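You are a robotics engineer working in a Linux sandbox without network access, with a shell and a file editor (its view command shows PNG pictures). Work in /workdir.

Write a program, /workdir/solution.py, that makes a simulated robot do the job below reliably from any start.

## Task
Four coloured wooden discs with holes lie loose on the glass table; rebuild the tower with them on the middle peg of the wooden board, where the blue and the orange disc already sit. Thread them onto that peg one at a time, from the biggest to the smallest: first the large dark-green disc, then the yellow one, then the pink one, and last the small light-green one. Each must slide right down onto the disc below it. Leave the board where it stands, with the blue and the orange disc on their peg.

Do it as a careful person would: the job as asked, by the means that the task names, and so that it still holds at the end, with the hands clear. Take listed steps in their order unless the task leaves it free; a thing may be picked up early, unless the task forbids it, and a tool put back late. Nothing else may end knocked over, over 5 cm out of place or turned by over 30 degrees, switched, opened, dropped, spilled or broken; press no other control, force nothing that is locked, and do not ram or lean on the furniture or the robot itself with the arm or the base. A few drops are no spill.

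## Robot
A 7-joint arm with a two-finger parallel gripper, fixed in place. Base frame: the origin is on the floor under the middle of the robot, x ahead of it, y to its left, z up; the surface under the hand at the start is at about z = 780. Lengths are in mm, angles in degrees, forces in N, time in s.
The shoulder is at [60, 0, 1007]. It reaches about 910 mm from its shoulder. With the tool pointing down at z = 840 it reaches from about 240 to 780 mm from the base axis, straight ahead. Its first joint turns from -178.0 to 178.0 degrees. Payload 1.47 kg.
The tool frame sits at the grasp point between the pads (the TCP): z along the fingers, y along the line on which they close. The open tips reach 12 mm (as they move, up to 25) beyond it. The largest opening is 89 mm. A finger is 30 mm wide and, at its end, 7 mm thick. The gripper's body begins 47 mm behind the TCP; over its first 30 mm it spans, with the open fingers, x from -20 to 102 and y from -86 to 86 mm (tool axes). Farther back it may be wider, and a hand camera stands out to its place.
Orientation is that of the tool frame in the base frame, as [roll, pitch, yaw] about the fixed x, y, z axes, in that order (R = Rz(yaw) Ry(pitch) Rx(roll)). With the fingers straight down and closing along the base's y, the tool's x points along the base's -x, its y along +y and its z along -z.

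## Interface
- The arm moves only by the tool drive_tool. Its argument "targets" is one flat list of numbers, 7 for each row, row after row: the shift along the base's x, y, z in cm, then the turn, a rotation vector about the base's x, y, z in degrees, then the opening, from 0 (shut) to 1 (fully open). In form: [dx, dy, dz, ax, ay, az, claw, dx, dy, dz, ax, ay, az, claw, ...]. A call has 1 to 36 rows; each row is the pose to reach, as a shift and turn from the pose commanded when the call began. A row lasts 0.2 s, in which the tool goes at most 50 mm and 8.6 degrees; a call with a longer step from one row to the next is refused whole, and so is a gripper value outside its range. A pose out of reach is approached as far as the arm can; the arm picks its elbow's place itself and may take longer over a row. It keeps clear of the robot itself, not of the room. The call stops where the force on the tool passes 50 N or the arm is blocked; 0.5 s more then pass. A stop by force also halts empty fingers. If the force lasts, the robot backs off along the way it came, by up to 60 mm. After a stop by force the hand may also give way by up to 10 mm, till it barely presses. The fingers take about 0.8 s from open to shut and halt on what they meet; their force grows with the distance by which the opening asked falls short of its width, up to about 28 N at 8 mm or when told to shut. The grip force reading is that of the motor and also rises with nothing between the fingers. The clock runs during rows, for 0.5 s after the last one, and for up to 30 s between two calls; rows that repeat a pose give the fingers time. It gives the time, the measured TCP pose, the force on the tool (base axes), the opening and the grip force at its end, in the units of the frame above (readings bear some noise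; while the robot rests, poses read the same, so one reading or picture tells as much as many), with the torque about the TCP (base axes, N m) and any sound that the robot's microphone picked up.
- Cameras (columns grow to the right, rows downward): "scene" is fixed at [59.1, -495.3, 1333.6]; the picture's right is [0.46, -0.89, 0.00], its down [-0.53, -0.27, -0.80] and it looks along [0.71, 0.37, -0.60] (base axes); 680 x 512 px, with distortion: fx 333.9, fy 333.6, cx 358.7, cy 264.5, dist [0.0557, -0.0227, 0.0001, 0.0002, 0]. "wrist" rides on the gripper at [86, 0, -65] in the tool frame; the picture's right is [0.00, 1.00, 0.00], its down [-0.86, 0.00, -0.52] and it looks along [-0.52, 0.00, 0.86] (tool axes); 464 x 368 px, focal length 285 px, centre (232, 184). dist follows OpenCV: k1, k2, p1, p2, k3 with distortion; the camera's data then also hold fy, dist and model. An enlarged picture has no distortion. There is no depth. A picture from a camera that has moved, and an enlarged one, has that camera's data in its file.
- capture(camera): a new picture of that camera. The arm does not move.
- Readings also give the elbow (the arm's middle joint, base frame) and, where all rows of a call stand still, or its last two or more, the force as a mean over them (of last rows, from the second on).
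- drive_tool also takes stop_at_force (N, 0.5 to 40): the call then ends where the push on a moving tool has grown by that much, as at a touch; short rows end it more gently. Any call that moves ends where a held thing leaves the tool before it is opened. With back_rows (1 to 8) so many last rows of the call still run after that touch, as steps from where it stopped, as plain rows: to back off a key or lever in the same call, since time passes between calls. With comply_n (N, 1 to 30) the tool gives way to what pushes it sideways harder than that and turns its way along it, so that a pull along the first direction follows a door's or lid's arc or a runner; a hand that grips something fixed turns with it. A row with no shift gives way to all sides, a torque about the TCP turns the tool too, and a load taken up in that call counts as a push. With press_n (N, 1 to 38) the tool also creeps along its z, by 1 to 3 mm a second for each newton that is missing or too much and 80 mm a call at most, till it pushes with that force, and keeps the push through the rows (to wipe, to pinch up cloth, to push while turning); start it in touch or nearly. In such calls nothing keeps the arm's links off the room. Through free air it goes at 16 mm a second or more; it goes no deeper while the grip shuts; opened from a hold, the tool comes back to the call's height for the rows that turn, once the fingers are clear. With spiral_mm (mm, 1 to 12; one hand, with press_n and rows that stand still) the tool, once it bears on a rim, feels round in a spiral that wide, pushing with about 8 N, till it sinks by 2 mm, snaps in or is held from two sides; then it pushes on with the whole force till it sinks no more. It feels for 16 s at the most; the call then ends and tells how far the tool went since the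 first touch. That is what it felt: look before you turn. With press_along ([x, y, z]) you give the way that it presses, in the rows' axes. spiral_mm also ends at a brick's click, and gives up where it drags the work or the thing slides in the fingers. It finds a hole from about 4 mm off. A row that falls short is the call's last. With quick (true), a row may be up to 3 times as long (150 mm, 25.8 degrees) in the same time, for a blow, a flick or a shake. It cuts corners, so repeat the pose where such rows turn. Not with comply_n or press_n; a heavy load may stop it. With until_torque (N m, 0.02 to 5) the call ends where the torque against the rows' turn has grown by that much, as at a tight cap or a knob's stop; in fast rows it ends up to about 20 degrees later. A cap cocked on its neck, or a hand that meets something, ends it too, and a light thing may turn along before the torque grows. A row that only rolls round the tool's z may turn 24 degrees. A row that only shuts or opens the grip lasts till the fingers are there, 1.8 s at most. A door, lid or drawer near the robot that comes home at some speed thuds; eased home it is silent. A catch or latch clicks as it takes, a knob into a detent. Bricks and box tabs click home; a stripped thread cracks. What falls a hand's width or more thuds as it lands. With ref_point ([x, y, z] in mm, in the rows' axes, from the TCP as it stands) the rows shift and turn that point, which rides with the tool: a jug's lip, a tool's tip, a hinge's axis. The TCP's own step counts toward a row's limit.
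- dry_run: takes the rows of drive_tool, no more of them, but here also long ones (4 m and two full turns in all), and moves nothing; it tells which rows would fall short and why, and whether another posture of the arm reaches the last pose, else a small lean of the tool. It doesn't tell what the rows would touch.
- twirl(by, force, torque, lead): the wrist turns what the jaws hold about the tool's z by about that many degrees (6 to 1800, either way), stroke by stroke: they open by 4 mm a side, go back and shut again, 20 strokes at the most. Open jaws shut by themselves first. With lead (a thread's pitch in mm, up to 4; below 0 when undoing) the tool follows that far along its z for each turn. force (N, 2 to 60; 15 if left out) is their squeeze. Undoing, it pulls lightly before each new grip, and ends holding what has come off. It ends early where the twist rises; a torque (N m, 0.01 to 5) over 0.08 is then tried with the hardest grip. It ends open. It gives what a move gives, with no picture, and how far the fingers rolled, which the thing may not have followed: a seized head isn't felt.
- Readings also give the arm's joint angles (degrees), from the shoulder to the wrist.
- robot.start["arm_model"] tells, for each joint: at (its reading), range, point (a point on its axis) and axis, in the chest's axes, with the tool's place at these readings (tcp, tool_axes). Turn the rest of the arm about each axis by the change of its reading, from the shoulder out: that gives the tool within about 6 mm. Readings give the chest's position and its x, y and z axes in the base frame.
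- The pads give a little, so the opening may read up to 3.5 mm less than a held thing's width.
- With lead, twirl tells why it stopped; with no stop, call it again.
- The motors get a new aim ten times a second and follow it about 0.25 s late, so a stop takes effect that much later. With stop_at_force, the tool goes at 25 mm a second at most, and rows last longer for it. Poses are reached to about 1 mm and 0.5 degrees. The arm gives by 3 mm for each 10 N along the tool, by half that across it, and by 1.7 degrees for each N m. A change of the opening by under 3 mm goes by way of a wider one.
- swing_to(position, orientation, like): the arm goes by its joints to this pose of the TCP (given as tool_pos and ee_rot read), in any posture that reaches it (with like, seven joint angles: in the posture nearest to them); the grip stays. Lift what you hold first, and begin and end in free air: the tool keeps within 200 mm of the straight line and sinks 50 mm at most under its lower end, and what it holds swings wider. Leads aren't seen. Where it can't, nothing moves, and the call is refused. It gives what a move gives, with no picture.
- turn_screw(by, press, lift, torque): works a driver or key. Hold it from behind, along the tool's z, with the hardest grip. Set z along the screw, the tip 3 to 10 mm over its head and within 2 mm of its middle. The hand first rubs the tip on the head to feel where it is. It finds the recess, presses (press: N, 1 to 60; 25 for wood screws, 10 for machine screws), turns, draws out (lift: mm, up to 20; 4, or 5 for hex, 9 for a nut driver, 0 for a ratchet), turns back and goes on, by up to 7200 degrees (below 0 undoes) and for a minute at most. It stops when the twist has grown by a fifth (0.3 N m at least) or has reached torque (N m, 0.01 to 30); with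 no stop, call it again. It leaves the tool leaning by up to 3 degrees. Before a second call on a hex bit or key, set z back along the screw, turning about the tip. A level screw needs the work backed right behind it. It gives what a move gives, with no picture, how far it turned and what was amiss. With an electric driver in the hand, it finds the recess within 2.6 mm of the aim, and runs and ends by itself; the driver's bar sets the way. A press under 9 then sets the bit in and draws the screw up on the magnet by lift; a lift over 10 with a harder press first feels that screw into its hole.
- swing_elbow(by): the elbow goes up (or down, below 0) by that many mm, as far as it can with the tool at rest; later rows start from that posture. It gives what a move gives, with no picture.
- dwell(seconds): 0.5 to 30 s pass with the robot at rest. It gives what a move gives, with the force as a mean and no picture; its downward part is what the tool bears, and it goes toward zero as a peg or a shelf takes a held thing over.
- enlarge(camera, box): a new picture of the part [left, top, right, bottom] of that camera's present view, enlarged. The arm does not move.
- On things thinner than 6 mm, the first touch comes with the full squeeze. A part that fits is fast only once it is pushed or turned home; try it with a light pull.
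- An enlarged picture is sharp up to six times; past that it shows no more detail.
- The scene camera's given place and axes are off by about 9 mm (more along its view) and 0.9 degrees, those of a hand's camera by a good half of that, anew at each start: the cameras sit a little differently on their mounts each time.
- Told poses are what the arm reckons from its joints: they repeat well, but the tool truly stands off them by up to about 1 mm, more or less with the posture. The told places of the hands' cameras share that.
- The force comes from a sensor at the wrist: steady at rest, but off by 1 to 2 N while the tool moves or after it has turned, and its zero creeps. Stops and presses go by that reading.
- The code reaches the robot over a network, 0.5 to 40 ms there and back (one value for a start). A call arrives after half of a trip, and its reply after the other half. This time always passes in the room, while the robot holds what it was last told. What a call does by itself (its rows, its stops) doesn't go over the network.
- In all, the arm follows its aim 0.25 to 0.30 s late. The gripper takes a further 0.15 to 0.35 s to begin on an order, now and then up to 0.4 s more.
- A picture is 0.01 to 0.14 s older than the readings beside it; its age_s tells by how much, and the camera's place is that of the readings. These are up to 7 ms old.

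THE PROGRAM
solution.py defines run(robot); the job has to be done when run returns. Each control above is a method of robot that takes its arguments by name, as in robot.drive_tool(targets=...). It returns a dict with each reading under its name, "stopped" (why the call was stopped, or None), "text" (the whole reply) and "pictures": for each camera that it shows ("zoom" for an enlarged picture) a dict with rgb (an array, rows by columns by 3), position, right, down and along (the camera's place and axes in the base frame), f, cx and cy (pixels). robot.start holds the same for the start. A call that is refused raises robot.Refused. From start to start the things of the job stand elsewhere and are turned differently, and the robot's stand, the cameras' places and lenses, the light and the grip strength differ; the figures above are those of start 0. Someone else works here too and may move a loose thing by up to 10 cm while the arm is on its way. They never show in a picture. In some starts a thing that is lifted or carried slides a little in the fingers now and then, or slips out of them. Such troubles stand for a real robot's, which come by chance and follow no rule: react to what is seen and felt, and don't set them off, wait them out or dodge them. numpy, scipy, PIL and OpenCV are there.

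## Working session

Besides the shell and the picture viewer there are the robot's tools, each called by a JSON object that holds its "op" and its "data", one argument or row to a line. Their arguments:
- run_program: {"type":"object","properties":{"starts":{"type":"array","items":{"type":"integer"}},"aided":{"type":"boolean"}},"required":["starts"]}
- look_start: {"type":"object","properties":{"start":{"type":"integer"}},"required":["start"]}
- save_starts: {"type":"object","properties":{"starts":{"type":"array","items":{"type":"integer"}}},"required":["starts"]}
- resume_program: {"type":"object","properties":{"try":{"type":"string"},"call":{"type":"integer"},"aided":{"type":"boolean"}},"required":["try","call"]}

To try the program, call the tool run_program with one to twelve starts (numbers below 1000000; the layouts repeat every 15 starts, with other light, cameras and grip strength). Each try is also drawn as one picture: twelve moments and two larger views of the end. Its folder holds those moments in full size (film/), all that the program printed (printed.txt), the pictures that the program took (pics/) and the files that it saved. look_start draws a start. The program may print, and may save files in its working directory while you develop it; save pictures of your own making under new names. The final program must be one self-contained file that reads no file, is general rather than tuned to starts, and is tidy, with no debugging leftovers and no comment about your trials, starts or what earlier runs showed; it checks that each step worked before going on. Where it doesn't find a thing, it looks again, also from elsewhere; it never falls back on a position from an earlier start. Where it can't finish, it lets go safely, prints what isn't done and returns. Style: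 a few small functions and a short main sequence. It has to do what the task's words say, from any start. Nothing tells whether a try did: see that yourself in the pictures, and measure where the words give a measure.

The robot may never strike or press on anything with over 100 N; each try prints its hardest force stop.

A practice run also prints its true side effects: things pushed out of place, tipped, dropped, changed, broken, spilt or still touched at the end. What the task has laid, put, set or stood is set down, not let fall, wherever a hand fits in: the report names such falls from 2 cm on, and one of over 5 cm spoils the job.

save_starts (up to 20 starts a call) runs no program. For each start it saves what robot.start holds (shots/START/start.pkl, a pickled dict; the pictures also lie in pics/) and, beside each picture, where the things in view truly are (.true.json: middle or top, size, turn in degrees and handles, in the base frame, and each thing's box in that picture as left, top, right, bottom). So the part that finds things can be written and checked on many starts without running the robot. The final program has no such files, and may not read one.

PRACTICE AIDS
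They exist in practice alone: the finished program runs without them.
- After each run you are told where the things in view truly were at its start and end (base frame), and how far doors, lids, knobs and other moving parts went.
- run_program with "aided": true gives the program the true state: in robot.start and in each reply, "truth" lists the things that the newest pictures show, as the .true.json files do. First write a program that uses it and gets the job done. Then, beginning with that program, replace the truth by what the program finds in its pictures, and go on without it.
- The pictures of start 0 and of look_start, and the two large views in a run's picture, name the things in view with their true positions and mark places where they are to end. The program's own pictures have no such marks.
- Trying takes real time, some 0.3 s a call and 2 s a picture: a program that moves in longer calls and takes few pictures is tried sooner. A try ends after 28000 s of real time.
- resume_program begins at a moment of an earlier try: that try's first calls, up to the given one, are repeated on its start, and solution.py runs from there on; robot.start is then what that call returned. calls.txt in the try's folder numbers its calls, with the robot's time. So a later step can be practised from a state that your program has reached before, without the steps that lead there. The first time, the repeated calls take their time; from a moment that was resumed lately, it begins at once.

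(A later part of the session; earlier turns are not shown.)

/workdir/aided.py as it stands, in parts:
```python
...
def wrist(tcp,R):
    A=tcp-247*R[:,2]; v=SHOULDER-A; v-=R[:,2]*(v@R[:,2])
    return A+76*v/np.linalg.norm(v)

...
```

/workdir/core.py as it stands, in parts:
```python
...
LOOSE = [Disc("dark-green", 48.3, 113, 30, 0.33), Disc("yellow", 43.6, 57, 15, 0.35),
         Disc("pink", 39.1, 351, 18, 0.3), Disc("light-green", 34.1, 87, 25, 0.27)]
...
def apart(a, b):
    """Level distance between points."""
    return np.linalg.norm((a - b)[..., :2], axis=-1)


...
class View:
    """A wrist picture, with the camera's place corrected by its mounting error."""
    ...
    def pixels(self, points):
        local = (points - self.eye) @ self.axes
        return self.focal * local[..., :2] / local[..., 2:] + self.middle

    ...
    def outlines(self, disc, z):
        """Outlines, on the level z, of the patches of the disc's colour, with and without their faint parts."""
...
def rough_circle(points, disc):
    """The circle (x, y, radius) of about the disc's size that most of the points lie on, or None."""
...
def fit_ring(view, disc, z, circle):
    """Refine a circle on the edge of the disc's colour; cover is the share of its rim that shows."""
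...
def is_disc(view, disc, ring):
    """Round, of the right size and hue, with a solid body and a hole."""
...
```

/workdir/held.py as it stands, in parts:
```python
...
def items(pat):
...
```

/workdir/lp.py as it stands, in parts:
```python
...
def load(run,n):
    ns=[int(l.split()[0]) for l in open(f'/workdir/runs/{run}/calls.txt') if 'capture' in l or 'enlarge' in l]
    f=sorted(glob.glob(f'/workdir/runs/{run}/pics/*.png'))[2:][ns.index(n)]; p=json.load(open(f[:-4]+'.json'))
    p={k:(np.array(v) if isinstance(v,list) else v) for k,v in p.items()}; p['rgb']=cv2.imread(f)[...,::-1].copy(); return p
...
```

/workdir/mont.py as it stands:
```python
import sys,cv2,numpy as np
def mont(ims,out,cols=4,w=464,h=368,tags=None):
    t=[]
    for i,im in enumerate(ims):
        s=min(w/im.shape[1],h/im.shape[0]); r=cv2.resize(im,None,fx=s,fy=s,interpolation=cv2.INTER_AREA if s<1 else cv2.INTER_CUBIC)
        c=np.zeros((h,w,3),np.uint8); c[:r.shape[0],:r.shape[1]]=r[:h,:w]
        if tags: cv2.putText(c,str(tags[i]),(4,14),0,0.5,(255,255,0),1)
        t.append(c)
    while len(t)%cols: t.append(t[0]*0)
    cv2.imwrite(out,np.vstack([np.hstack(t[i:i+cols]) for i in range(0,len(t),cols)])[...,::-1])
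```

```bash
cd /workdir && export OMP_NUM_THREADS=1; python3 - <<'E'
import lp,numpy as np,core as C
from mont import mont
import cv2
run='030_start603018'
ns=[int(l.split()[0]) for l in open(f'runs/{run}/calls.txt') if 'capture' in l]
print(ns[:30])
d=C.LOOSE[2]; ims=[];tags=[]
for n in ns[:22]:
    p=lp.load(run,n); v=C.View(p,np.zeros(6)); u=v.pixels(np.array([423,562,788.]))
    if not(0<u[0]<464 and 0<u[1]<368): continue
    print(n,v.eye.round(),u.round())
    for o in v.outlines(d,788):
        c=C.rough_circle(o,d)
        if C.apart(o.mean(0),np.array([423,562,788.]))<40:
            r=c and C.fit_ring(v,d,788,c); print('   ',len(o),c and np.round(c,1),r and (round(r.scale,3),round(r.cover,2),round(r.hue),C.is_disc(v,d,r)))
    x,y=u.astype(int); ims+=[p['rgb'],p['rgb'][max(0,y-25):y+25,max(0,x-32):x+32]]; tags+=[n,n]
mont(ims[:12],'m.png',cols=4,w=348,h=276,tags=tags)
E
```

```text
[3, 6, 9, 28, 31, 44, 58, 71, 84, 87, 90, 93, 96, 99, 102, 105, 108, 111, 118, 121, 124, 127, 130, 133, 136, 139, 142, 145, 152, 155]
9 [ 355.  354. 1230.] [179.  53.]
    53 [422.7 568.5  21.8] (np.float64(1.002), np.float64(0.82), 316, np.False_)
    53 [422.7 568.5  21.8] (np.float64(1.002), np.float64(0.82), 316, np.False_)
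    53 [422.9 568.3  21. ] (np.float64(0.957), np.float64(0.75), 312, np.False_)
90 [ 355.  353. 1230.] [177.  53.]
    49 [423.8 565.9  20. ] (np.float64(1.0), np.float64(0.69), 315, np.False_)
    49 [423.8 565.9  20. ] (np.float64(1.0), np.float64(0.69), 315, np.False_)
    45 [425.1 564.5  18.3] (np.float64(0.79), np.float64(0.56), 326, np.False_)
96 [ 472.  491. 1159.] [169. 166.]
    46 [426.5 563.   16.6] (np.float64(0.751), np.float64(0.5), 327, np.False_)
    46 [426.5 563.   16.6] (np.float64(0.751), np.float64(0.5), 327, np.False_)
    46 [426.5 563.   16.6] (np.float64(0.751), np.float64(0.5), 327, np.False_)
102 [ 140.  454. 1228.] [400.  83.]
    54 [422.2 570.8  22.9] (np.float64(1.051), np.float64(1.0), 326, np.False_)
    54 [422.2 570.8  22.9] (np.float64(1.051), np.float64(1.0), 326, np.False_)
    54 [421.7 572.9  23.9] (np.float64(1.078), np.float64(0.88), 327, np.False_)
111 [ 169.  631. 1159.] [433. 202.]
    31 None None
    31 None None
    32 None None
124 [ 356.  354. 1228.] [178.  52.]
    51 [424.5 566.7  19.9] (np.float64(0.993), np.float64(0.68), 316, np.False_)
    51 [424.5 566.7  19.9] (np.float64(0.993), np.float64(0.68), 316, np.False_)
    47 [424.8 565.4  18.7] (np.float64(0.796), np.float64(0.49), 324, np.False_)
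```

View /workdir/m.png

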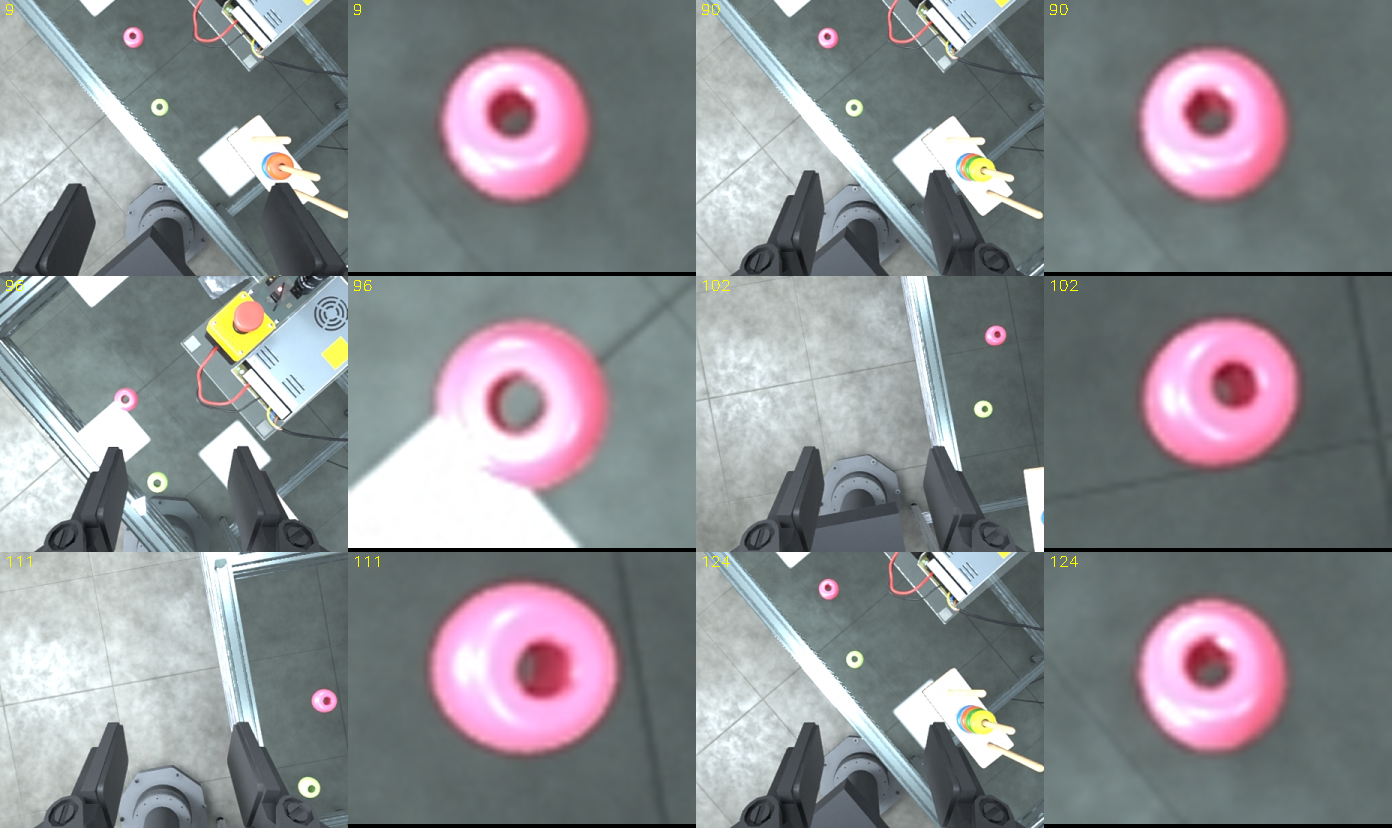

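```bash
cd /workdir && export OMP_NUM_THREADS=1; python3 - <<'E'
import lp,numpy as np,glob,cv2
from mont import mont
run='030_start603018'
ns=[int(l.split()[0]) for l in open(f'runs/{run}/calls.txt') if 'capture' in l or 'enlarge' in l]
sel=[n for n in ns if n<84][::2][:16]
mont([cv2.imread(f'runs/{run}/pics/000_wrist.png')[...,::-1],cv2.imread(f'runs/{run}/pics/000_scene.png')[...,::-1]]+[lp.load(run,n)['rgb'] for n in sel][:14],'m.png',cols=4,w=330,h=262,tags=['w','s']+sel)
R={}
for f in glob.glob('runs/*/pics/000_wrist.png')+glob.glob('shots/*/pics/*wrist.png'):
    im=cv2.imread(f); k=f.split('/')[1].split('start')[-1]; R[k]=(round(im.mean()),round(np.median(im)),round((im.max(2)>=254).mean(),3))
L=sorted(R.items(),key=lambda x:x[1]); print(len(L),L[:8],L[-14:])
E
ls shots | wc -l; ls shots/0
```

```text
109 [('103', (55, 49, np.float64(0.0))), ('70', (59, 47, np.float64(0.0))), ('156', (60, 44, np.float64(0.0))), ('23', (62, 49, np.float64(0.0))), ('112', (63, 48, np.float64(0.0))), ('28', (63, 52, np.float64(0.0))), ('609054', (63, 54, np.float64(0.0))), ('9', (64, 52, np.float64(0.0)))] [('20013', (90, 69, np.float64(0.026))), ('53219', (90, 74, np.float64(0.028))), ('164', (90, 79, np.float64(0.019))), ('29', (91, 81, np.float64(0.026))), ('330961', (92, 68, np.float64(0.009))), ('219855', (92, 74, np.float64(0.071))), ('22', (93, 86, np.float64(0.02))), ('5', (96, 71, np.float64(0.065))), ('20012', (96, 91, np.float64(0.02))), ('608048', (97, 85, np.float64(0.028))), ('55', (100, 71, np.float64(0.089))), ('65', (102, 82, np.float64(0.051))), ('18', (105, 93, np.float64(0.06))), ('603018', (131, 117, np.float64(0.1)))]
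35
pics
start.pkl
```

View /workdir/m.png

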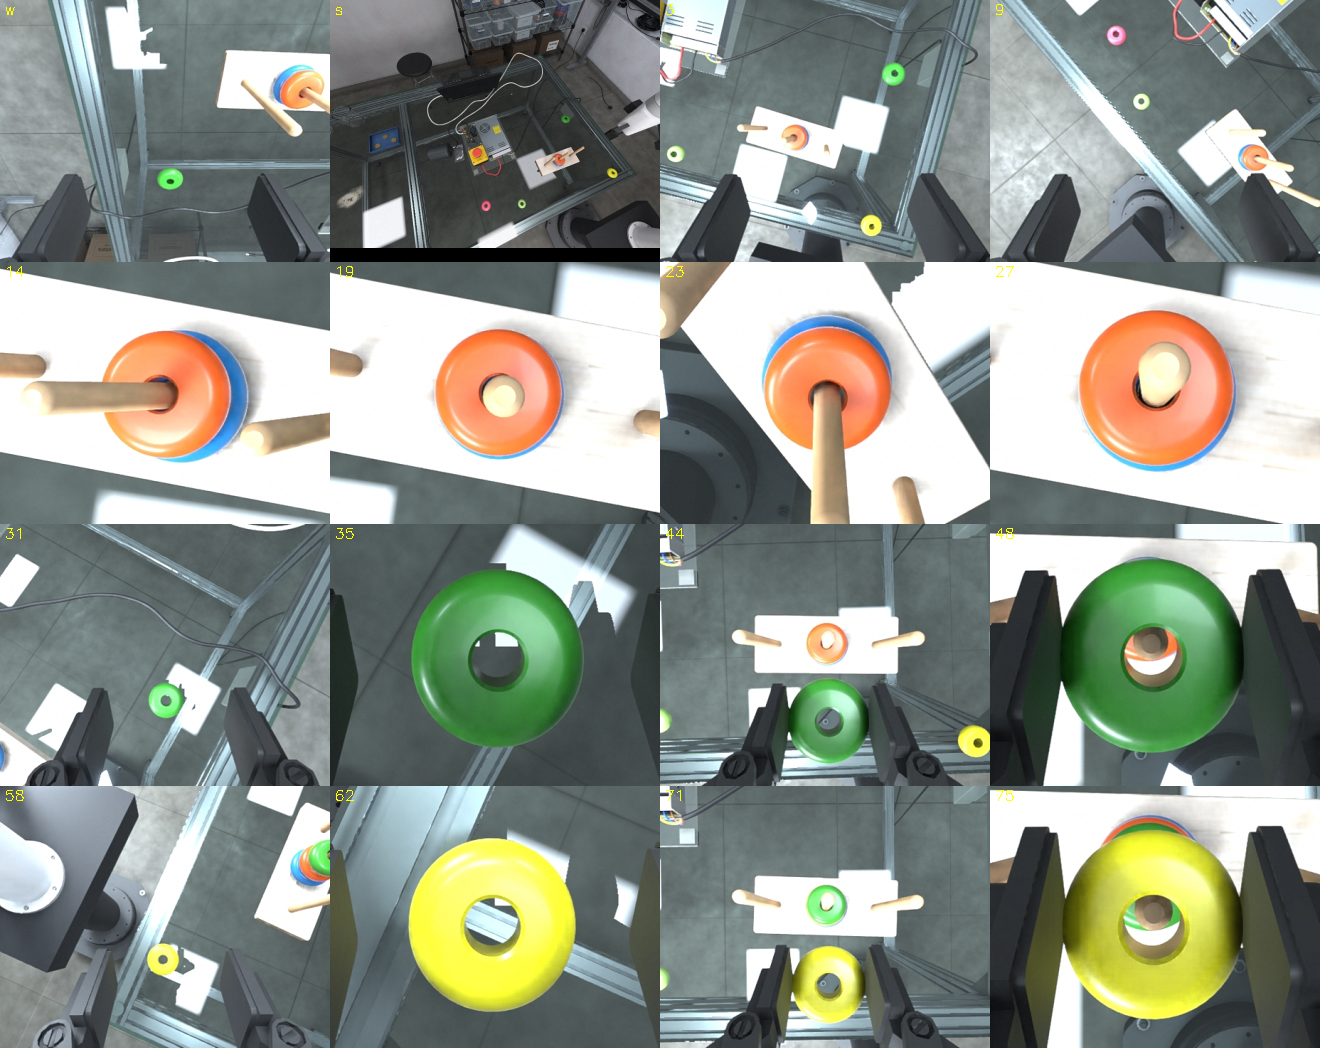

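```bash
cd /workdir && md5sum core.py solution.py && cat core.py
```

```text
fdf38c399b70c3cc1fca2a7747ed9cbc  core.py
fdf38c399b70c3cc1fca2a7747ed9cbc  solution.py
"""Rebuild the tower of discs on the middle peg of the board.

The hand leans back while it works. Its camera then sees the discs from above, and the peg passes
in front of the gripper's body, so that each disc can be led all the way down before it is let go.
Lengths are in mm and angles in degrees; an azimuth is the compass direction the fingers point in.
"""
from collections import namedtuple

import cv2
import numpy as np
from scipy.ndimage import map_coordinates
from scipy.optimize import least_squares
from scipy.spatial.transform import Rotation

Disc = namedtuple("Disc", "name diameter hue hue_span saturation")
Ring = namedtuple("Ring", "centre scale cover hue")

ORANGE = Disc("orange", 52.8, 16, 13, 0.5)
LOOSE = [Disc("dark-green", 48.3, 113, 30, 0.33), Disc("yellow", 43.6, 57, 15, 0.35),
         Disc("pink", 39.1, 351, 18, 0.3), Disc("light-green", 34.1, 87, 25, 0.27)]
THICK = 15.3
WOOD_HUE = 33
BOARD_HALF_LENGTH, BOARD_HALF_WIDTH, BOARD_HEIGHT = 100, 40, 12.3
PEG_RADIUS, PEG_SPACING, PEG_HEIGHT = 5.1, 67.5, 145
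TABLE_ABOUT = 780

UP = np.array([0.0, 0.0, 1.0])
SHOULDER = np.array([60.0, 0.0, 1007.0])
CAMERA = np.array([86.0, 0.0, -65.0])
CAMERA_AXES = np.array([[0, 1, 0], [-0.856, 0, -0.517], [-0.517, 0, 0.856]]).T
EASY_JOINTS = np.array([[-150, -100, -150, 0, -150, -10, -168], [150, 70, 150, 175, 150, 150, 168]])
FULL_GAP = 89
SLACK = 18          # how much wider than a disc the fingers stand as they come down round it
GRASP_ROOM = 80     # how far from the row of pegs a disc has to lie for the open hand to fit
TILT = 39           # lean of the hand from the vertical when it handles a disc
DOWN = 31           # lean at which the hand's camera looks straight down
TRAVEL = 198        # height of the TCP over the table at which hand and disc clear the pegs


class Trouble(Exception):
    """A step has not worked."""


def heading(azimuth):
    angle = np.radians(azimuth)
    return np.stack([np.cos(angle), np.sin(angle), 0 * angle], axis=-1)


SPOKES = heading(np.arange(0, 360, 5.0))


def bearing(point):
    return np.degrees(np.arctan2(point[1] - SHOULDER[1], point[0] - SHOULDER[0]))


def at_height(point, z):
    return np.array([point[0], point[1], z])


def apart(a, b):
    """Level distance between points."""
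    return np.linalg.norm((a - b)[..., :2], axis=-1)


def attitude(azimuth, tilt=TILT):
    return Rotation.from_euler("xyz", [180, -tilt, azimuth], degrees=True)


def fingertip(gap):
    """How far the tips reach beyond the TCP: the fingers swing on links."""
    return np.sqrt(55 ** 2 - (gap / 2 - 9) ** 2) - 30


def grip_point(disc):
    """Where a held disc's centre belongs, in the tool frame."""
    return np.array([-10.3, 0, fingertip(disc.diameter) - 4.7])


# ---------------------------------------------------------------- seeing

class View:
    """A wrist picture, with the camera's place corrected by its mounting error."""

    def __init__(self, picture, mount):
        axes = np.column_stack([picture[key] for key in ("right", "down", "along")])
        self.eye = picture["position"] + axes @ mount[:3]
        self.axes = axes @ Rotation.from_rotvec(mount[3:], degrees=True).as_matrix()
        self.focal, self.middle = picture["f"], np.array([picture["cx"], picture["cy"]]) - 0.5
        smooth = cv2.GaussianBlur(picture["rgb"].astype(np.float32) / 255, (0, 0), 0.8)
        self.hue, self.saturation, self.value = cv2.split(cv2.cvtColor(smooth, cv2.COLOR_RGB2HSV))
        self.chroma = self.saturation * self.value

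    def pixels(self, points):
        local = (points - self.eye) @ self.axes
        return self.focal * local[..., :2] / local[..., 2:] + self.middle

    def on_level(self, pixels, z):
        rays = np.insert((pixels - self.middle) / self.focal, 2, 1, axis=-1) @ self.axes.T
        return self.eye + rays * (z - self.eye[2]) / rays[..., 2:]

    def sample(self, layer, points):
        return map_coordinates(layer, np.moveaxis(self.pixels(points), -1, 0)[::-1], order=1, mode="nearest")

    def hue_gap(self, hue):
        return np.abs((self.hue - hue + 180) % 360 - 180)

    def tint(self, hue):
        """How strongly each pixel shows that hue."""
        return self.chroma * np.clip(1 - (self.hue_gap(hue) / 28) ** 4, 0, 1)

    def hue_of(self, disc, centre, radius):
        """The hue that the disc has in this light."""
        body = centre + 0.72 * radius * SPOKES
        return disc.hue + np.median(self.sample((self.hue - disc.hue + 180) % 360 - 180, body))

    def outlines(self, disc, z):
        """Outlines, on the level z, of the patches of the disc's colour, with and without their faint parts."""
        coloured = (self.hue_gap(disc.hue) < disc.hue_span) & (self.saturation > disc.saturation)
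        sliver = np.ones([2 * max(1, round(self.focal / (self.eye[2] - z))) + 1] * 2, np.uint8)
        for faintest in (0.05, 0.1, 0.2):
            mask = cv2.morphologyEx((coloured & (self.chroma > faintest)).astype(np.uint8), cv2.MORPH_OPEN, sliver)
            contours, _ = cv2.findContours(mask, cv2.RETR_EXTERNAL, cv2.CHAIN_APPROX_NONE)
            yield from (self.on_level(contour[:, 0], z) for contour in contours if len(contour) >= 30)


def rough_circle(points, disc):
    """The circle (x, y, radius) of about the disc's size that most of the points lie on, or None."""
    flat = points[:, :2] @ [1, 1j]
    a, b, c = flat[np.random.default_rng(0).integers(len(flat), size=(3, 1000))]
    with np.errstate(all="ignore"):
        ratio = (c - a) / (b - a)
        centres = a + (b - a) * (ratio - abs(ratio) ** 2) / (2j * ratio.imag)
        radii = abs(a - centres)
        votes = (abs(abs(flat[:, None] - centres) - radii) < 1).sum(0) * (abs(2 * radii / disc.diameter - 1.05) < 0.35)
    best = votes.argmax()
    return [centres[best].real, centres[best].imag, radii[best]] if votes[best] >= 15 else None


def fit_ring(view, disc, z, circle):
    """Refine a circle on the edge of the disc's colour; cover is the share of its rim that shows."""
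    drop = view.eye[2] - z
    grain = drop / view.focal
    middle = at_height(circle, z)
    hue = view.hue_of(disc, middle, circle[2])
    reach = circle[2] + np.linspace(-1, 1, 61) * (1.5 + 2.5 * grain)
    profiles = np.minimum.accumulate(view.sample(view.tint(hue), middle + SPOKES[:, None] * reach[:, None]), axis=1)
    sharp = profiles[:, -1] < 0.6 * profiles[:, 0] - 0.01
    falls = np.clip(profiles[:, :-4] - profiles[:, 4:], 1e-6, None) ** 4
    rim = middle + SPOKES * (falls @ reach[2:-2] / falls.sum(1))[:, None]
    bulge = THICK / 2 * (np.hypot(1, ((rim - view.eye) * SPOKES).sum(1) / drop) - 1)
    for loss in ("soft_l1", "cauchy"):
        fit = least_squares(lambda c: sharp * (apart(rim, c) - bulge - c[2]), circle,
                            loss=loss, f_scale=0.15 + 0.4 * grain)
        circle = fit.x
    cover = np.mean(sharp & (np.abs(fit.fun) < 0.5 + 0.3 * grain))
    return Ring(at_height(circle, z), 2 * circle[2] / disc.diameter, cover, hue)


def is_disc(view, disc, ring):
    """Round, of the right size and hue, with a solid body and a hole."""
    tint = view.tint(ring.hue)
    body = np.median(view.sample(tint, ring.centre + SPOKES * 0.31 * ring.scale * disc.diameter))
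    hole = np.percentile(view.sample(tint, ring.centre + SPOKES * 3), 25)
    return (ring.cover > 0.45 and 0.88 < ring.scale < 1.2 and abs(ring.hue - disc.hue) < 0.8 * disc.hue_span
            and body > 0.05 and hole < 0.75 * body)


def find_disc(view, disc, z):
    """The centre of the disc, expected near height z and ranged by its apparent size; or None."""
    circles = [rough_circle(outline, disc) for outline in view.outlines(disc, z)]
    rings = [fit_ring(view, disc, z, circle) for circle in circles if circle]
    ring = max((ring for ring in rings if is_disc(view, disc, ring)), default=None,
               key=lambda ring: ring.cover - 2 * abs(ring.scale - 1))
    return ring and view.eye + (ring.centre - view.eye) / ring.scale


def find_ovals(view, disc, z):
    """Centres, on the level z, of the patches that could be the disc lying aslant."""
    for outline in view.outlines(disc, z):
        outline = outline[:, :2].astype(np.float32)
        middle, sides, _ = cv2.minAreaRect(outline)
        width, length = np.sort(sides) / disc.diameter
        if 0.88 < length < 1.2 and width > 0.4 and cv2.contourArea(outline) > 0.68 * np.prod(sides):
            yield at_height(middle, z)


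def find_peg_tip(view, disc, centre, z):
    """The tip at height z, as the largest round patch of wood in front of the top disc; or None."""
    rim = view.pixels(centre + SPOKES * 0.47 * disc.diameter)
    inside = cv2.fillConvexPoly(np.zeros(view.hue.shape, np.uint8), rim.astype(np.int32), 1) > 0
    colour = view.saturation * np.exp(1j * np.radians(view.hue - view.hue_of(disc, centre, disc.diameter / 2)))
    unlike_disc = abs(colour - np.median(view.saturation[inside])) > 0.2
    wood = inside & unlike_disc & (view.value > 0.4 * np.median(view.value[inside]))
    wood = cv2.morphologyEx(wood.astype(np.uint8), cv2.MORPH_CLOSE, np.ones((5, 5), np.uint8))
    _, radius, _, pixel = cv2.minMaxLoc(cv2.GaussianBlur(cv2.distanceTransform(wood, cv2.DIST_L2, 0), (0, 0), 1))
    widest = z - PEG_RADIUS
    if abs(radius * (view.eye[2] - widest) / view.focal - PEG_RADIUS) > 1:
        return None
    return at_height(view.on_level(np.array(pixel), widest), z)


def find_board_azimuth(view, tip):
    """The direction square to the row of pegs, away from the robot, seen from over the middle tip."""
    azimuths = np.arange(0, 180, 0.5)
    sides = heading(azimuths + 90)[:, None] * np.array([[-PEG_SPACING], [PEG_SPACING]])
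    shafts = tip + sides[:, :, None] - UP * np.arange(5, 105, 5.0)[:, None]
    score = view.sample(view.chroma * (view.hue_gap(WOOD_HUE) < 15), shafts).mean((1, 2))
    weight = np.clip(score - 0.8 * score.max(), 0, None)
    azimuth = np.degrees(np.angle(weight @ np.exp(2j * np.radians(azimuths)))) / 2
    return bearing(tip) + (azimuth - bearing(tip) + 90) % 180 - 90


def find_clutter(view, disc, centre):
    """Points on coloured things round the disc, such as other discs and wires."""
    coloured = (view.saturation > 0.35) & (view.chroma > 0.2) & (view.hue_gap(WOOD_HUE - 5) > 18)
    points = view.on_level(2 * np.argwhere(coloured[::2, ::2])[:, ::-1], centre[2] + THICK / 2)
    distance = apart(points, centre)
    return points[(distance > disc.diameter / 2 + 5) & (distance < 120)]


def fit_mount(views, centres):
    """The camera's mounting error and the true place of one disc that was sighted from many poses."""
    seen = np.array([(centre - view.eye) @ view.axes for view, centre in zip(views, centres)])

    def misfit(x):
        due = np.array([(x[6:9] - view.eye) @ view.axes - x[:3] for view in views])
        due = due @ Rotation.from_rotvec(x[3:6], degrees=True).as_matrix()
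        across = (due - seen * due[:, 2:] / seen[:, 2:])[:, :2]
        return np.r_[across.ravel() / 0.4, due[:, 2] - seen[:, 2] * x[9],
                     x[:3] / [5, 5, 8], x[3:6] / 0.5, (x[9] - 1) / 0.005]

    fit = least_squares(misfit, np.r_[np.zeros(6), centres[0], 1], loss="soft_l1")
    if np.sqrt(np.mean(fit.fun ** 2)) > 1.5:
        raise Trouble("the sightings of the tower disagree")
    return fit.x[:6], fit.x[6:9]


# ---------------------------------------------------------------- moving

class Arm:
    """The robot, moved by TCP position, azimuth and tilt."""

    def __init__(self, robot):
        self.robot, self.mount = robot, np.zeros(6)
        self.opening = self.gap_at_grip = FULL_GAP
        self.note(robot.start, bearing(robot.start["tool_pos"]) - robot.start["joint angles"][6])

    def note(self, reply, azimuth_about):
        self.position, self.gap = np.array(reply["tool_pos"]), reply["finger_gap"]
        self.rotation = Rotation.from_euler("xyz", reply["ee_rot"], degrees=True)
        self.azimuth = azimuth_about + (reply["ee_rot"][2] - azimuth_about + 180) % 360 - 180
        self.tilt, self.joints = -reply["ee_rot"][1], np.array(reply["joint angles"])

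    def command(self, control, azimuth_about, **arguments):
        """Make one call of the robot; tells why the arm stopped early, if it did."""
        try:
            reply = control(**arguments)
        except self.robot.Refused as refusal:
            raise Trouble(refusal) from refusal
        self.note(reply, azimuth_about)
        return reply["stopped"]

    def is_at(self, position, azimuth):
        return np.linalg.norm(self.position - position) < 3 and abs(self.azimuth - azimuth) < 3

    def drive(self, position, azimuth, tilt=TILT, step=30, **options):
        """Go there, curving round the robot; tells why the arm stopped early, if it did."""
        turn = np.array([azimuth - self.azimuth, tilt - self.tilt])
        sweep = Rotation.from_rotvec((bearing(position) - bearing(self.position)) * UP, degrees=True)
        start, end = self.position - SHOULDER, sweep.inv().apply(position - SHOULDER)
        count = np.ceil(max(np.linalg.norm(position - self.position) / step, np.linalg.norm(turn) / 6)).clip(1, 36)
        rows = []
        for part in np.arange(1, count + 1) / count:
            shift = (sweep ** part).apply(start + part * (end - start)) - start
            rotation = attitude(*(part * turn + [self.azimuth, self.tilt])) * self.rotation.inv()
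            rows += [*shift / 10, *rotation.as_rotvec(degrees=True), self.opening / FULL_GAP]
        return self.command(self.robot.drive_tool, azimuth - turn[0] / 2, targets=list(map(float, rows)), **options)

    def go(self, position, azimuth, tilt=TILT, **options):
        """Like drive, for a pose that has to be reached."""
        for _ in range(3):
            stopped = self.drive(position, azimuth, tilt, **options)
            if stopped:
                raise Trouble(stopped)
            if self.is_at(position, azimuth):
                return
        raise Trouble("a pose is out of reach")

    def unwind(self):
        """Go high up, where the upper arm stands upright, and swing from there to an untwisted posture."""
        ahead = float(np.clip(bearing(self.position) - 20 * np.sign(self.joints[0]), -20, 40))
        self.go(SHOULDER + 650 * heading(ahead) + 160 * UP, ahead)
        goal = SHOULDER + 500 * heading(ahead) + 200 * UP
        self.command(self.robot.swing_to, ahead, position=goal.tolist(), orientation=[180, -TILT, ahead],
                     like=[ahead, -22, 0, 115, 0, 52, 0])

    def fly(self, position, azimuth, tilt=TILT):
        """A move above the pegs, elbow on top. With the hand open, an arm that gets twisted is unwound."""
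        if apart(self.position, position) > 100:
            self.command(self.robot.swing_elbow, self.azimuth, by=300)
        stopped = self.drive(position, azimuth, tilt)
        if stopped:
            raise Trouble(stopped)
        twisted = any(self.joints != self.joints.clip(*EASY_JOINTS))
< truncated lines 308-389 >
...     # square to the row of pegs
        self.free_spot = None     # centre and azimuth of the last grasp on the bare table
        self.blocked = []         # centre and azimuth of grasps that have failed

    def seat(self, index):
        """Height of the centre of that disc of the tower."""
        return self.table + BOARD_HEIGHT + (index + 1.5) * THICK

    def level(self, disc):
        """Height at which the disc's centre is to be expected."""
        return self.seat(self.tower.index(disc)) if disc in self.tower else self.table + THICK / 2

    def from_pegs(self, point):
        """The shortest level vector from the row of pegs to the point."""
        along, offset = heading(self.azimuth + 90), at_height(point - self.tip, 0)
        return offset - along * np.clip(offset @ along, -PEG_SPACING, PEG_SPACING)

    def is_by_board(self, point):
        return np.linalg.norm(self.from_pegs(point)) < GRASP_ROOM

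    def find_loose(self, view, disc):
        """The centre of a loose disc, lying flat or leaning on the board; or None."""
        centre = find_disc(view, disc, self.table + THICK / 2)
        if centre is not None or self.tip is None:
            return centre
        return next((oval for oval in find_ovals(view, disc, self.table + THICK)
                     if self.is_by_board(oval) and apart(oval, self.tip) > ORANGE.diameter / 2), None)

    def rise(self):
        """Straight up to travel height."""
        arm = self.arm
        if arm.position[2] < self.table + TRAVEL - 5:
            arm.go(at_height(arm.position, self.table + TRAVEL), arm.azimuth, arm.tilt, step=25)

    def search(self, disc):
        """Look down on the table from one place after another, nearest first, until the disc shows."""
        eyes = [at_height(SHOULDER + reach * heading(angle), self.table + height)
                for reach, height in ((460, 450), (640, 380)) for angle in (15, -20, 50, -50, 80)]
        for eye in sorted(eyes, key=lambda eye: apart(eye, self.places.get(disc, eyes[0]))):
            self.arm.put_camera(eye, bearing(eye), DOWN)
            view = self.arm.look()
            found = {other: self.find_loose(view, other) for other in LOOSE if other not in self.tower}
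            if disc in self.tower:
                found[disc] = find_disc(view, disc, self.level(disc))
            self.places |= {other: view.on_level(view.pixels(centre), self.level(other))
                            for other, centre in found.items() if centre is not None}
            if found[disc] is not None:
                return self.places[disc]
        raise Trouble(f"the {disc.name} disc is nowhere to be seen")

    def calibrate(self, attempt):
        """Sight the orange disc from several poses to learn how the camera sits and how high the table is."""
        arm, views, centres = self.arm, [], []
        centre = self.search(ORANGE)
        ahead = bearing(centre) - 15 + 10 * attempt
        for angle, offset, height, turn, tilt in ((90, 150, 400, 0, DOWN), (-90, 150, 400, 0, DOWN),
                                                  (0, 0, 275, -70, DOWN), (0, 0, 275, 0, DOWN), (0, 0, 275, 90, DOWN),
                                                  (45, 85, 245, 45, 0), (-35, 85, 245, -35, 0)):
            arm.put_camera(centre + offset * heading(ahead + angle) + height * UP, ahead + turn, tilt)
            view = arm.look_at(centre, 110)
            seen = find_disc(view, ORANGE, centre[2])
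            if seen is not None:
                views.append(view)
                centres.append(seen)
                centre = np.mean(centres, axis=0)
        if len(views) < 6:
            raise Trouble("the orange disc was sighted too seldom")
        arm.mount, self.places[ORANGE] = fit_mount(views, centres)
        self.table += self.places[ORANGE][2] - self.seat(0)
        self.tip, self.azimuth = at_height(self.places[ORANGE], self.table + PEG_HEIGHT), ahead

    def look_down_peg(self, z, back=12):
        """An enlarged view of the tower at height z, from that far behind the middle peg."""
        eye = self.tip - back * heading(self.azimuth)
        position = at_height(eye - attitude(self.azimuth, DOWN).apply(CAMERA), self.table + TRAVEL)
        self.arm.fly(position, self.azimuth, DOWN)
        return self.arm.look_at(at_height(self.tip, z), 90)

    def sight_peg(self):
        """Bring the camera over the middle peg and measure its tip and the line of the pegs."""
        top, z = self.tower[-1], self.level(self.tower[-1])
        for back in (12, 12, 8, 16, 12):
            view = self.look_down_peg(z, back)
            centre = find_disc(view, top, z)
            if centre is None:
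                self.tip = at_height(self.search(top), self.tip[2])
                continue
            tip = find_peg_tip(view, top, centre, self.tip[2])
            if tip is not None and apart(tip, self.tip) < 5 and apart(tip, centre) < 5:
                self.tip, self.azimuth = tip, find_board_azimuth(self.arm.look(), tip)
                return
            self.tip = at_height(centre, self.tip[2])
        raise Trouble("the tip of the middle peg does not show")

    def peg_tips(self):
        """The tips of all three pegs."""
        return self.tip + np.outer([-PEG_SPACING, 0, PEG_SPACING], heading(self.azimuth + 90))

    def board_points(self):
        """Points on the board, its pegs and the tower."""
        across, along = heading(self.azimuth), heading(self.azimuth + 90)
        spokes, foot = heading(np.arange(0, 360, 20.0)), at_height(self.tip, self.table + BOARD_HEIGHT)
        plate = [foot + a * BOARD_HALF_LENGTH * along + b * BOARD_HALF_WIDTH * across
                 for a in np.linspace(-1, 1, 26) for b in np.linspace(-1, 1, 11)]
        pegs = [tip - down * UP + PEG_RADIUS * spokes[::3] for tip in self.peg_tips() for down in range(0, 140, 10)]
        discs = [at_height(foot, self.seat(index)) + (disc.diameter / 2 + 3) * spokes
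                 for index, disc in enumerate([ORANGE] + self.tower, -1)]
        return np.vstack(plate + pegs + discs)

    def choose_azimuth(self, centre, tool_point, gap, clutter=()):
        """The best direction to reach the centre in, shunning those that have failed there."""
        failed = [azimuth for place, azimuth in self.blocked if apart(place, centre) < 10]
        obstacles = np.vstack([self.board_points(), *clutter])
        obstacles = obstacles[obstacles[:, 2] > centre[2] - 4]
        return max(bearing(centre) + np.arange(-135, 136, 7.5),
                   key=lambda azimuth: approach_merit(centre, tool_point, gap, azimuth, obstacles)
                   - sum(max(0, 40 - abs(azimuth - other)) for other in failed))

    def hover(self, disc):
        """Bring the open hand high over the disc, turned for the best grasp; gives its centre and that azimuth."""
        arm, centre, clutter = self.arm, self.places.get(disc), ()
        arm.opening = disc.diameter + SLACK
        for look in range(6):
            if centre is None:
                centre = self.search(disc)
            azimuth = self.choose_azimuth(centre, grip_point(disc), arm.opening, clutter)
            arm.fly(at_height(centre - attitude(azimuth).apply(grip_point(disc)), self.table + TRAVEL), azimuth)
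            view, expected = arm.look(), centre
            centre = self.find_loose(view, disc)
            if centre is not None:
                centre = self.find_loose(arm.look_at(centre, disc.diameter + 30), disc)
            if centre is not None:
                self.places[disc], clutter = centre, find_clutter(view, disc, centre)
                best = self.choose_azimuth(centre, grip_point(disc), arm.opening, clutter)
                if apart(centre, expected) < 10 and (abs(best - azimuth) < 10 or look > 1):
                    return centre, azimuth
        raise Trouble(f"the {disc.name} disc cannot be made out from above")

    def slide_clear(self, disc, centre):
        """Set the shut fingertips on a disc that lies by the board and slide it out onto the open table."""
        arm, corner, away = self.arm, np.array([-15, 0, fingertip(0)]), self.from_pegs(centre)
        shift = away * ((GRASP_ROOM + 25) / np.linalg.norm(away) - 1)
        azimuth = self.choose_azimuth(centre + THICK / 2 * UP, corner, 0)
        position = at_height(centre, self.table + THICK) - attitude(azimuth).apply(corner)
        self.blocked.append((centre, azimuth))
        arm.grip(0)
        arm.fly(at_height(position, self.table + TRAVEL), azimuth)
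        arm.go(position + 30 * UP, azimuth, step=4, stop_at_force=3)
        if arm.drive(position - 7 * UP, azimuth, step=1, stop_at_force=2):
            arm.drive(arm.position + shift, azimuth, step=2, stop_at_force=12, press_n=3, press_along=[0, 0, -1])
            self.places[disc] = centre + shift

    def pick(self, disc):
        """Lower the fingers round the disc until they touch the table, then grip it."""
        arm = self.arm
        centre, azimuth = self.hover(disc)
        if apart(centre, self.peg_tips()).min() < 12:
            raise Trouble(f"the {disc.name} disc hangs on a peg, but not in its place")
        if self.is_by_board(centre):
            self.slide_clear(disc, centre)
            raise Trouble(f"the {disc.name} disc first had to be slid clear of the board")
        offset = attitude(azimuth).apply(grip_point(disc))
        self.blocked.append((centre, azimuth))
        arm.go(at_height(centre - offset, self.table + TRAVEL - 10), azimuth)
        arm.go(centre - offset + 22 * UP, azimuth, step=5, stop_at_force=6)
        expected, centre = centre, find_disc(arm.look_at(centre, disc.diameter + 25), disc, centre[2])
        if centre is None or np.linalg.norm(centre - expected) > 6:
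            raise Trouble(f"the {disc.name} disc is no longer under the hand")
        arm.go(centre - offset + 3 * UP, azimuth, step=4, stop_at_force=4)
        touched = arm.drive(centre - offset - 7 * UP, azimuth, step=1.5, stop_at_force=3)
        advance = (fingertip(disc.diameter) - fingertip(arm.gap)) * np.cos(np.radians(TILT))
        arm.go(at_height(centre - offset, arm.position[2] + advance + 0.6) if touched else centre - offset, azimuth)
        arm.grip(0)
        if not arm.holds(disc):
            raise Trouble(f"the fingers missed the {disc.name} disc")
        self.blocked.pop()
        self.free_spot = centre, azimuth
        self.rise()

    def held_offset(self, disc):
        """From the TCP to the centre of the held disc."""
        arm = self.arm
        if arm.gap < arm.gap_at_grip - 0.04 * disc.diameter:
            raise Trouble(f"the {disc.name} disc has tipped in the fingers or left them")
        expected = arm.position + arm.rotation.apply(grip_point(disc))
        centre = find_disc(arm.look_at(expected, disc.diameter + 20), disc, expected[2])
        if centre is None or np.linalg.norm(centre - expected) > 7:
            raise Trouble(f"the {disc.name} disc does not sit well in the fingers")
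        return centre - arm.position

    def thread(self, disc):
        """Centre the hole over the peg, lead the disc down until it rests on the tower, and let go."""
        arm = self.arm
        self.sight_peg()
        arm.go(arm.position, self.azimuth, TILT)
        offset = self.held_offset(disc)
        for _ in range(4):
            arm.go(self.tip - offset + 15 * UP, self.azimuth, step=15)
            offset = self.held_offset(disc)
            if apart(arm.position + offset, self.tip) < 1.2:
                break
        arm.go(self.tip - offset - 15 * UP, self.azimuth, step=2, stop_at_force=4)
        seated = at_height(self.tip, self.seat(len(self.tower))) - offset
        for force in (5, 10, 15):
            stopped = arm.drive(seated + 7 * UP, self.azimuth, step=5, stop_at_force=force)
            if not arm.holds(disc):
                raise Trouble(f"the {disc.name} disc has left the fingers")
            if not stopped:
                break
        touched = arm.drive(seated - 7 * UP, self.azimuth, step=1.5, stop_at_force=3)
        if not touched or arm.position[2] > seated[2] + 6:
            raise Trouble(f"the {disc.name} disc was not felt to meet the tower")
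        arm.grip(disc.diameter + 12)
        self.rise()

    def is_seated(self, disc):
        """Whether the disc shows on the peg, right on top of the tower."""
        seat = at_height(self.tip, self.seat(len(self.tower)))
        centre = find_disc(self.look_down_peg(seat[2]), disc, seat[2])
        return centre is not None and apart(centre, seat) < 7 and abs(centre[2] - seat[2]) < 0.75 * THICK

    def lay_down(self, disc):
        """Carry the held disc to the free spot and lower it until it touches the table."""
        arm, (centre, azimuth) = self.arm, self.free_spot
        position = centre - attitude(azimuth).apply(grip_point(disc))
        if apart(arm.position, position) > 10:
            self.rise()
            arm.fly(at_height(position, self.table + TRAVEL), azimuth)
        if not arm.drive(position + 20 * UP, azimuth, step=5, stop_at_force=5):
            arm.drive(position - 3 * UP, azimuth, step=0.6, stop_at_force=2)
        self.places[disc] = centre

    def clear_hand(self, disc):
        """Get back to an open, empty hand at travel height."""
        arm = self.arm
        arm.grip(arm.opening)
        if arm.opening == 0 and arm.gap > PEG_RADIUS:
            held = arm.position + arm.rotation.apply(grip_point(disc))
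            on_peg = apart(held, self.tip) < 10 and held[2] < self.tip[2] - THICK
            if arm.gap > THICK - 2.5 and not on_peg:
                self.lay_down(disc)
            arm.grip(disc.diameter + 12)
        self.rise()
        arm.grip(disc.diameter + SLACK)

    def stack(self, disc, attempt):
        """Put one disc on the tower; after a failed attempt, first free the hand and look whether it is there."""
        if attempt:
            retried(lambda _: self.clear_hand(disc), 2)
        if not (attempt and self.is_seated(disc)):
            self.pick(disc)
            self.thread(disc)
            if not self.is_seated(disc):
                raise Trouble(f"the {disc.name} disc does not show on top of the tower")
        self.tower.append(disc)


def run(robot):
    job, disc = Job(robot), LOOSE[0]
    try:
        job.rise()
        retried(job.calibrate, 3)
        retried(lambda _: job.sight_peg(), 2)
        for disc in LOOSE:
            retried(lambda attempt: job.stack(disc, attempt), 8)
        job.arm.go(job.arm.position + 80 * UP, job.azimuth)
        print("The tower is rebuilt.")
    except Trouble as trouble:
        left = ", ".join(other.name for other in LOOSE if other not in job.tower)
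        print(f"Stopped: {trouble}. Discs not on the tower: {left or 'none'}.")
        try:
            retried(lambda _: job.clear_hand(disc), 2)
        except Trouble as further:
            print(f"The hand could not be cleared: {further}")
```

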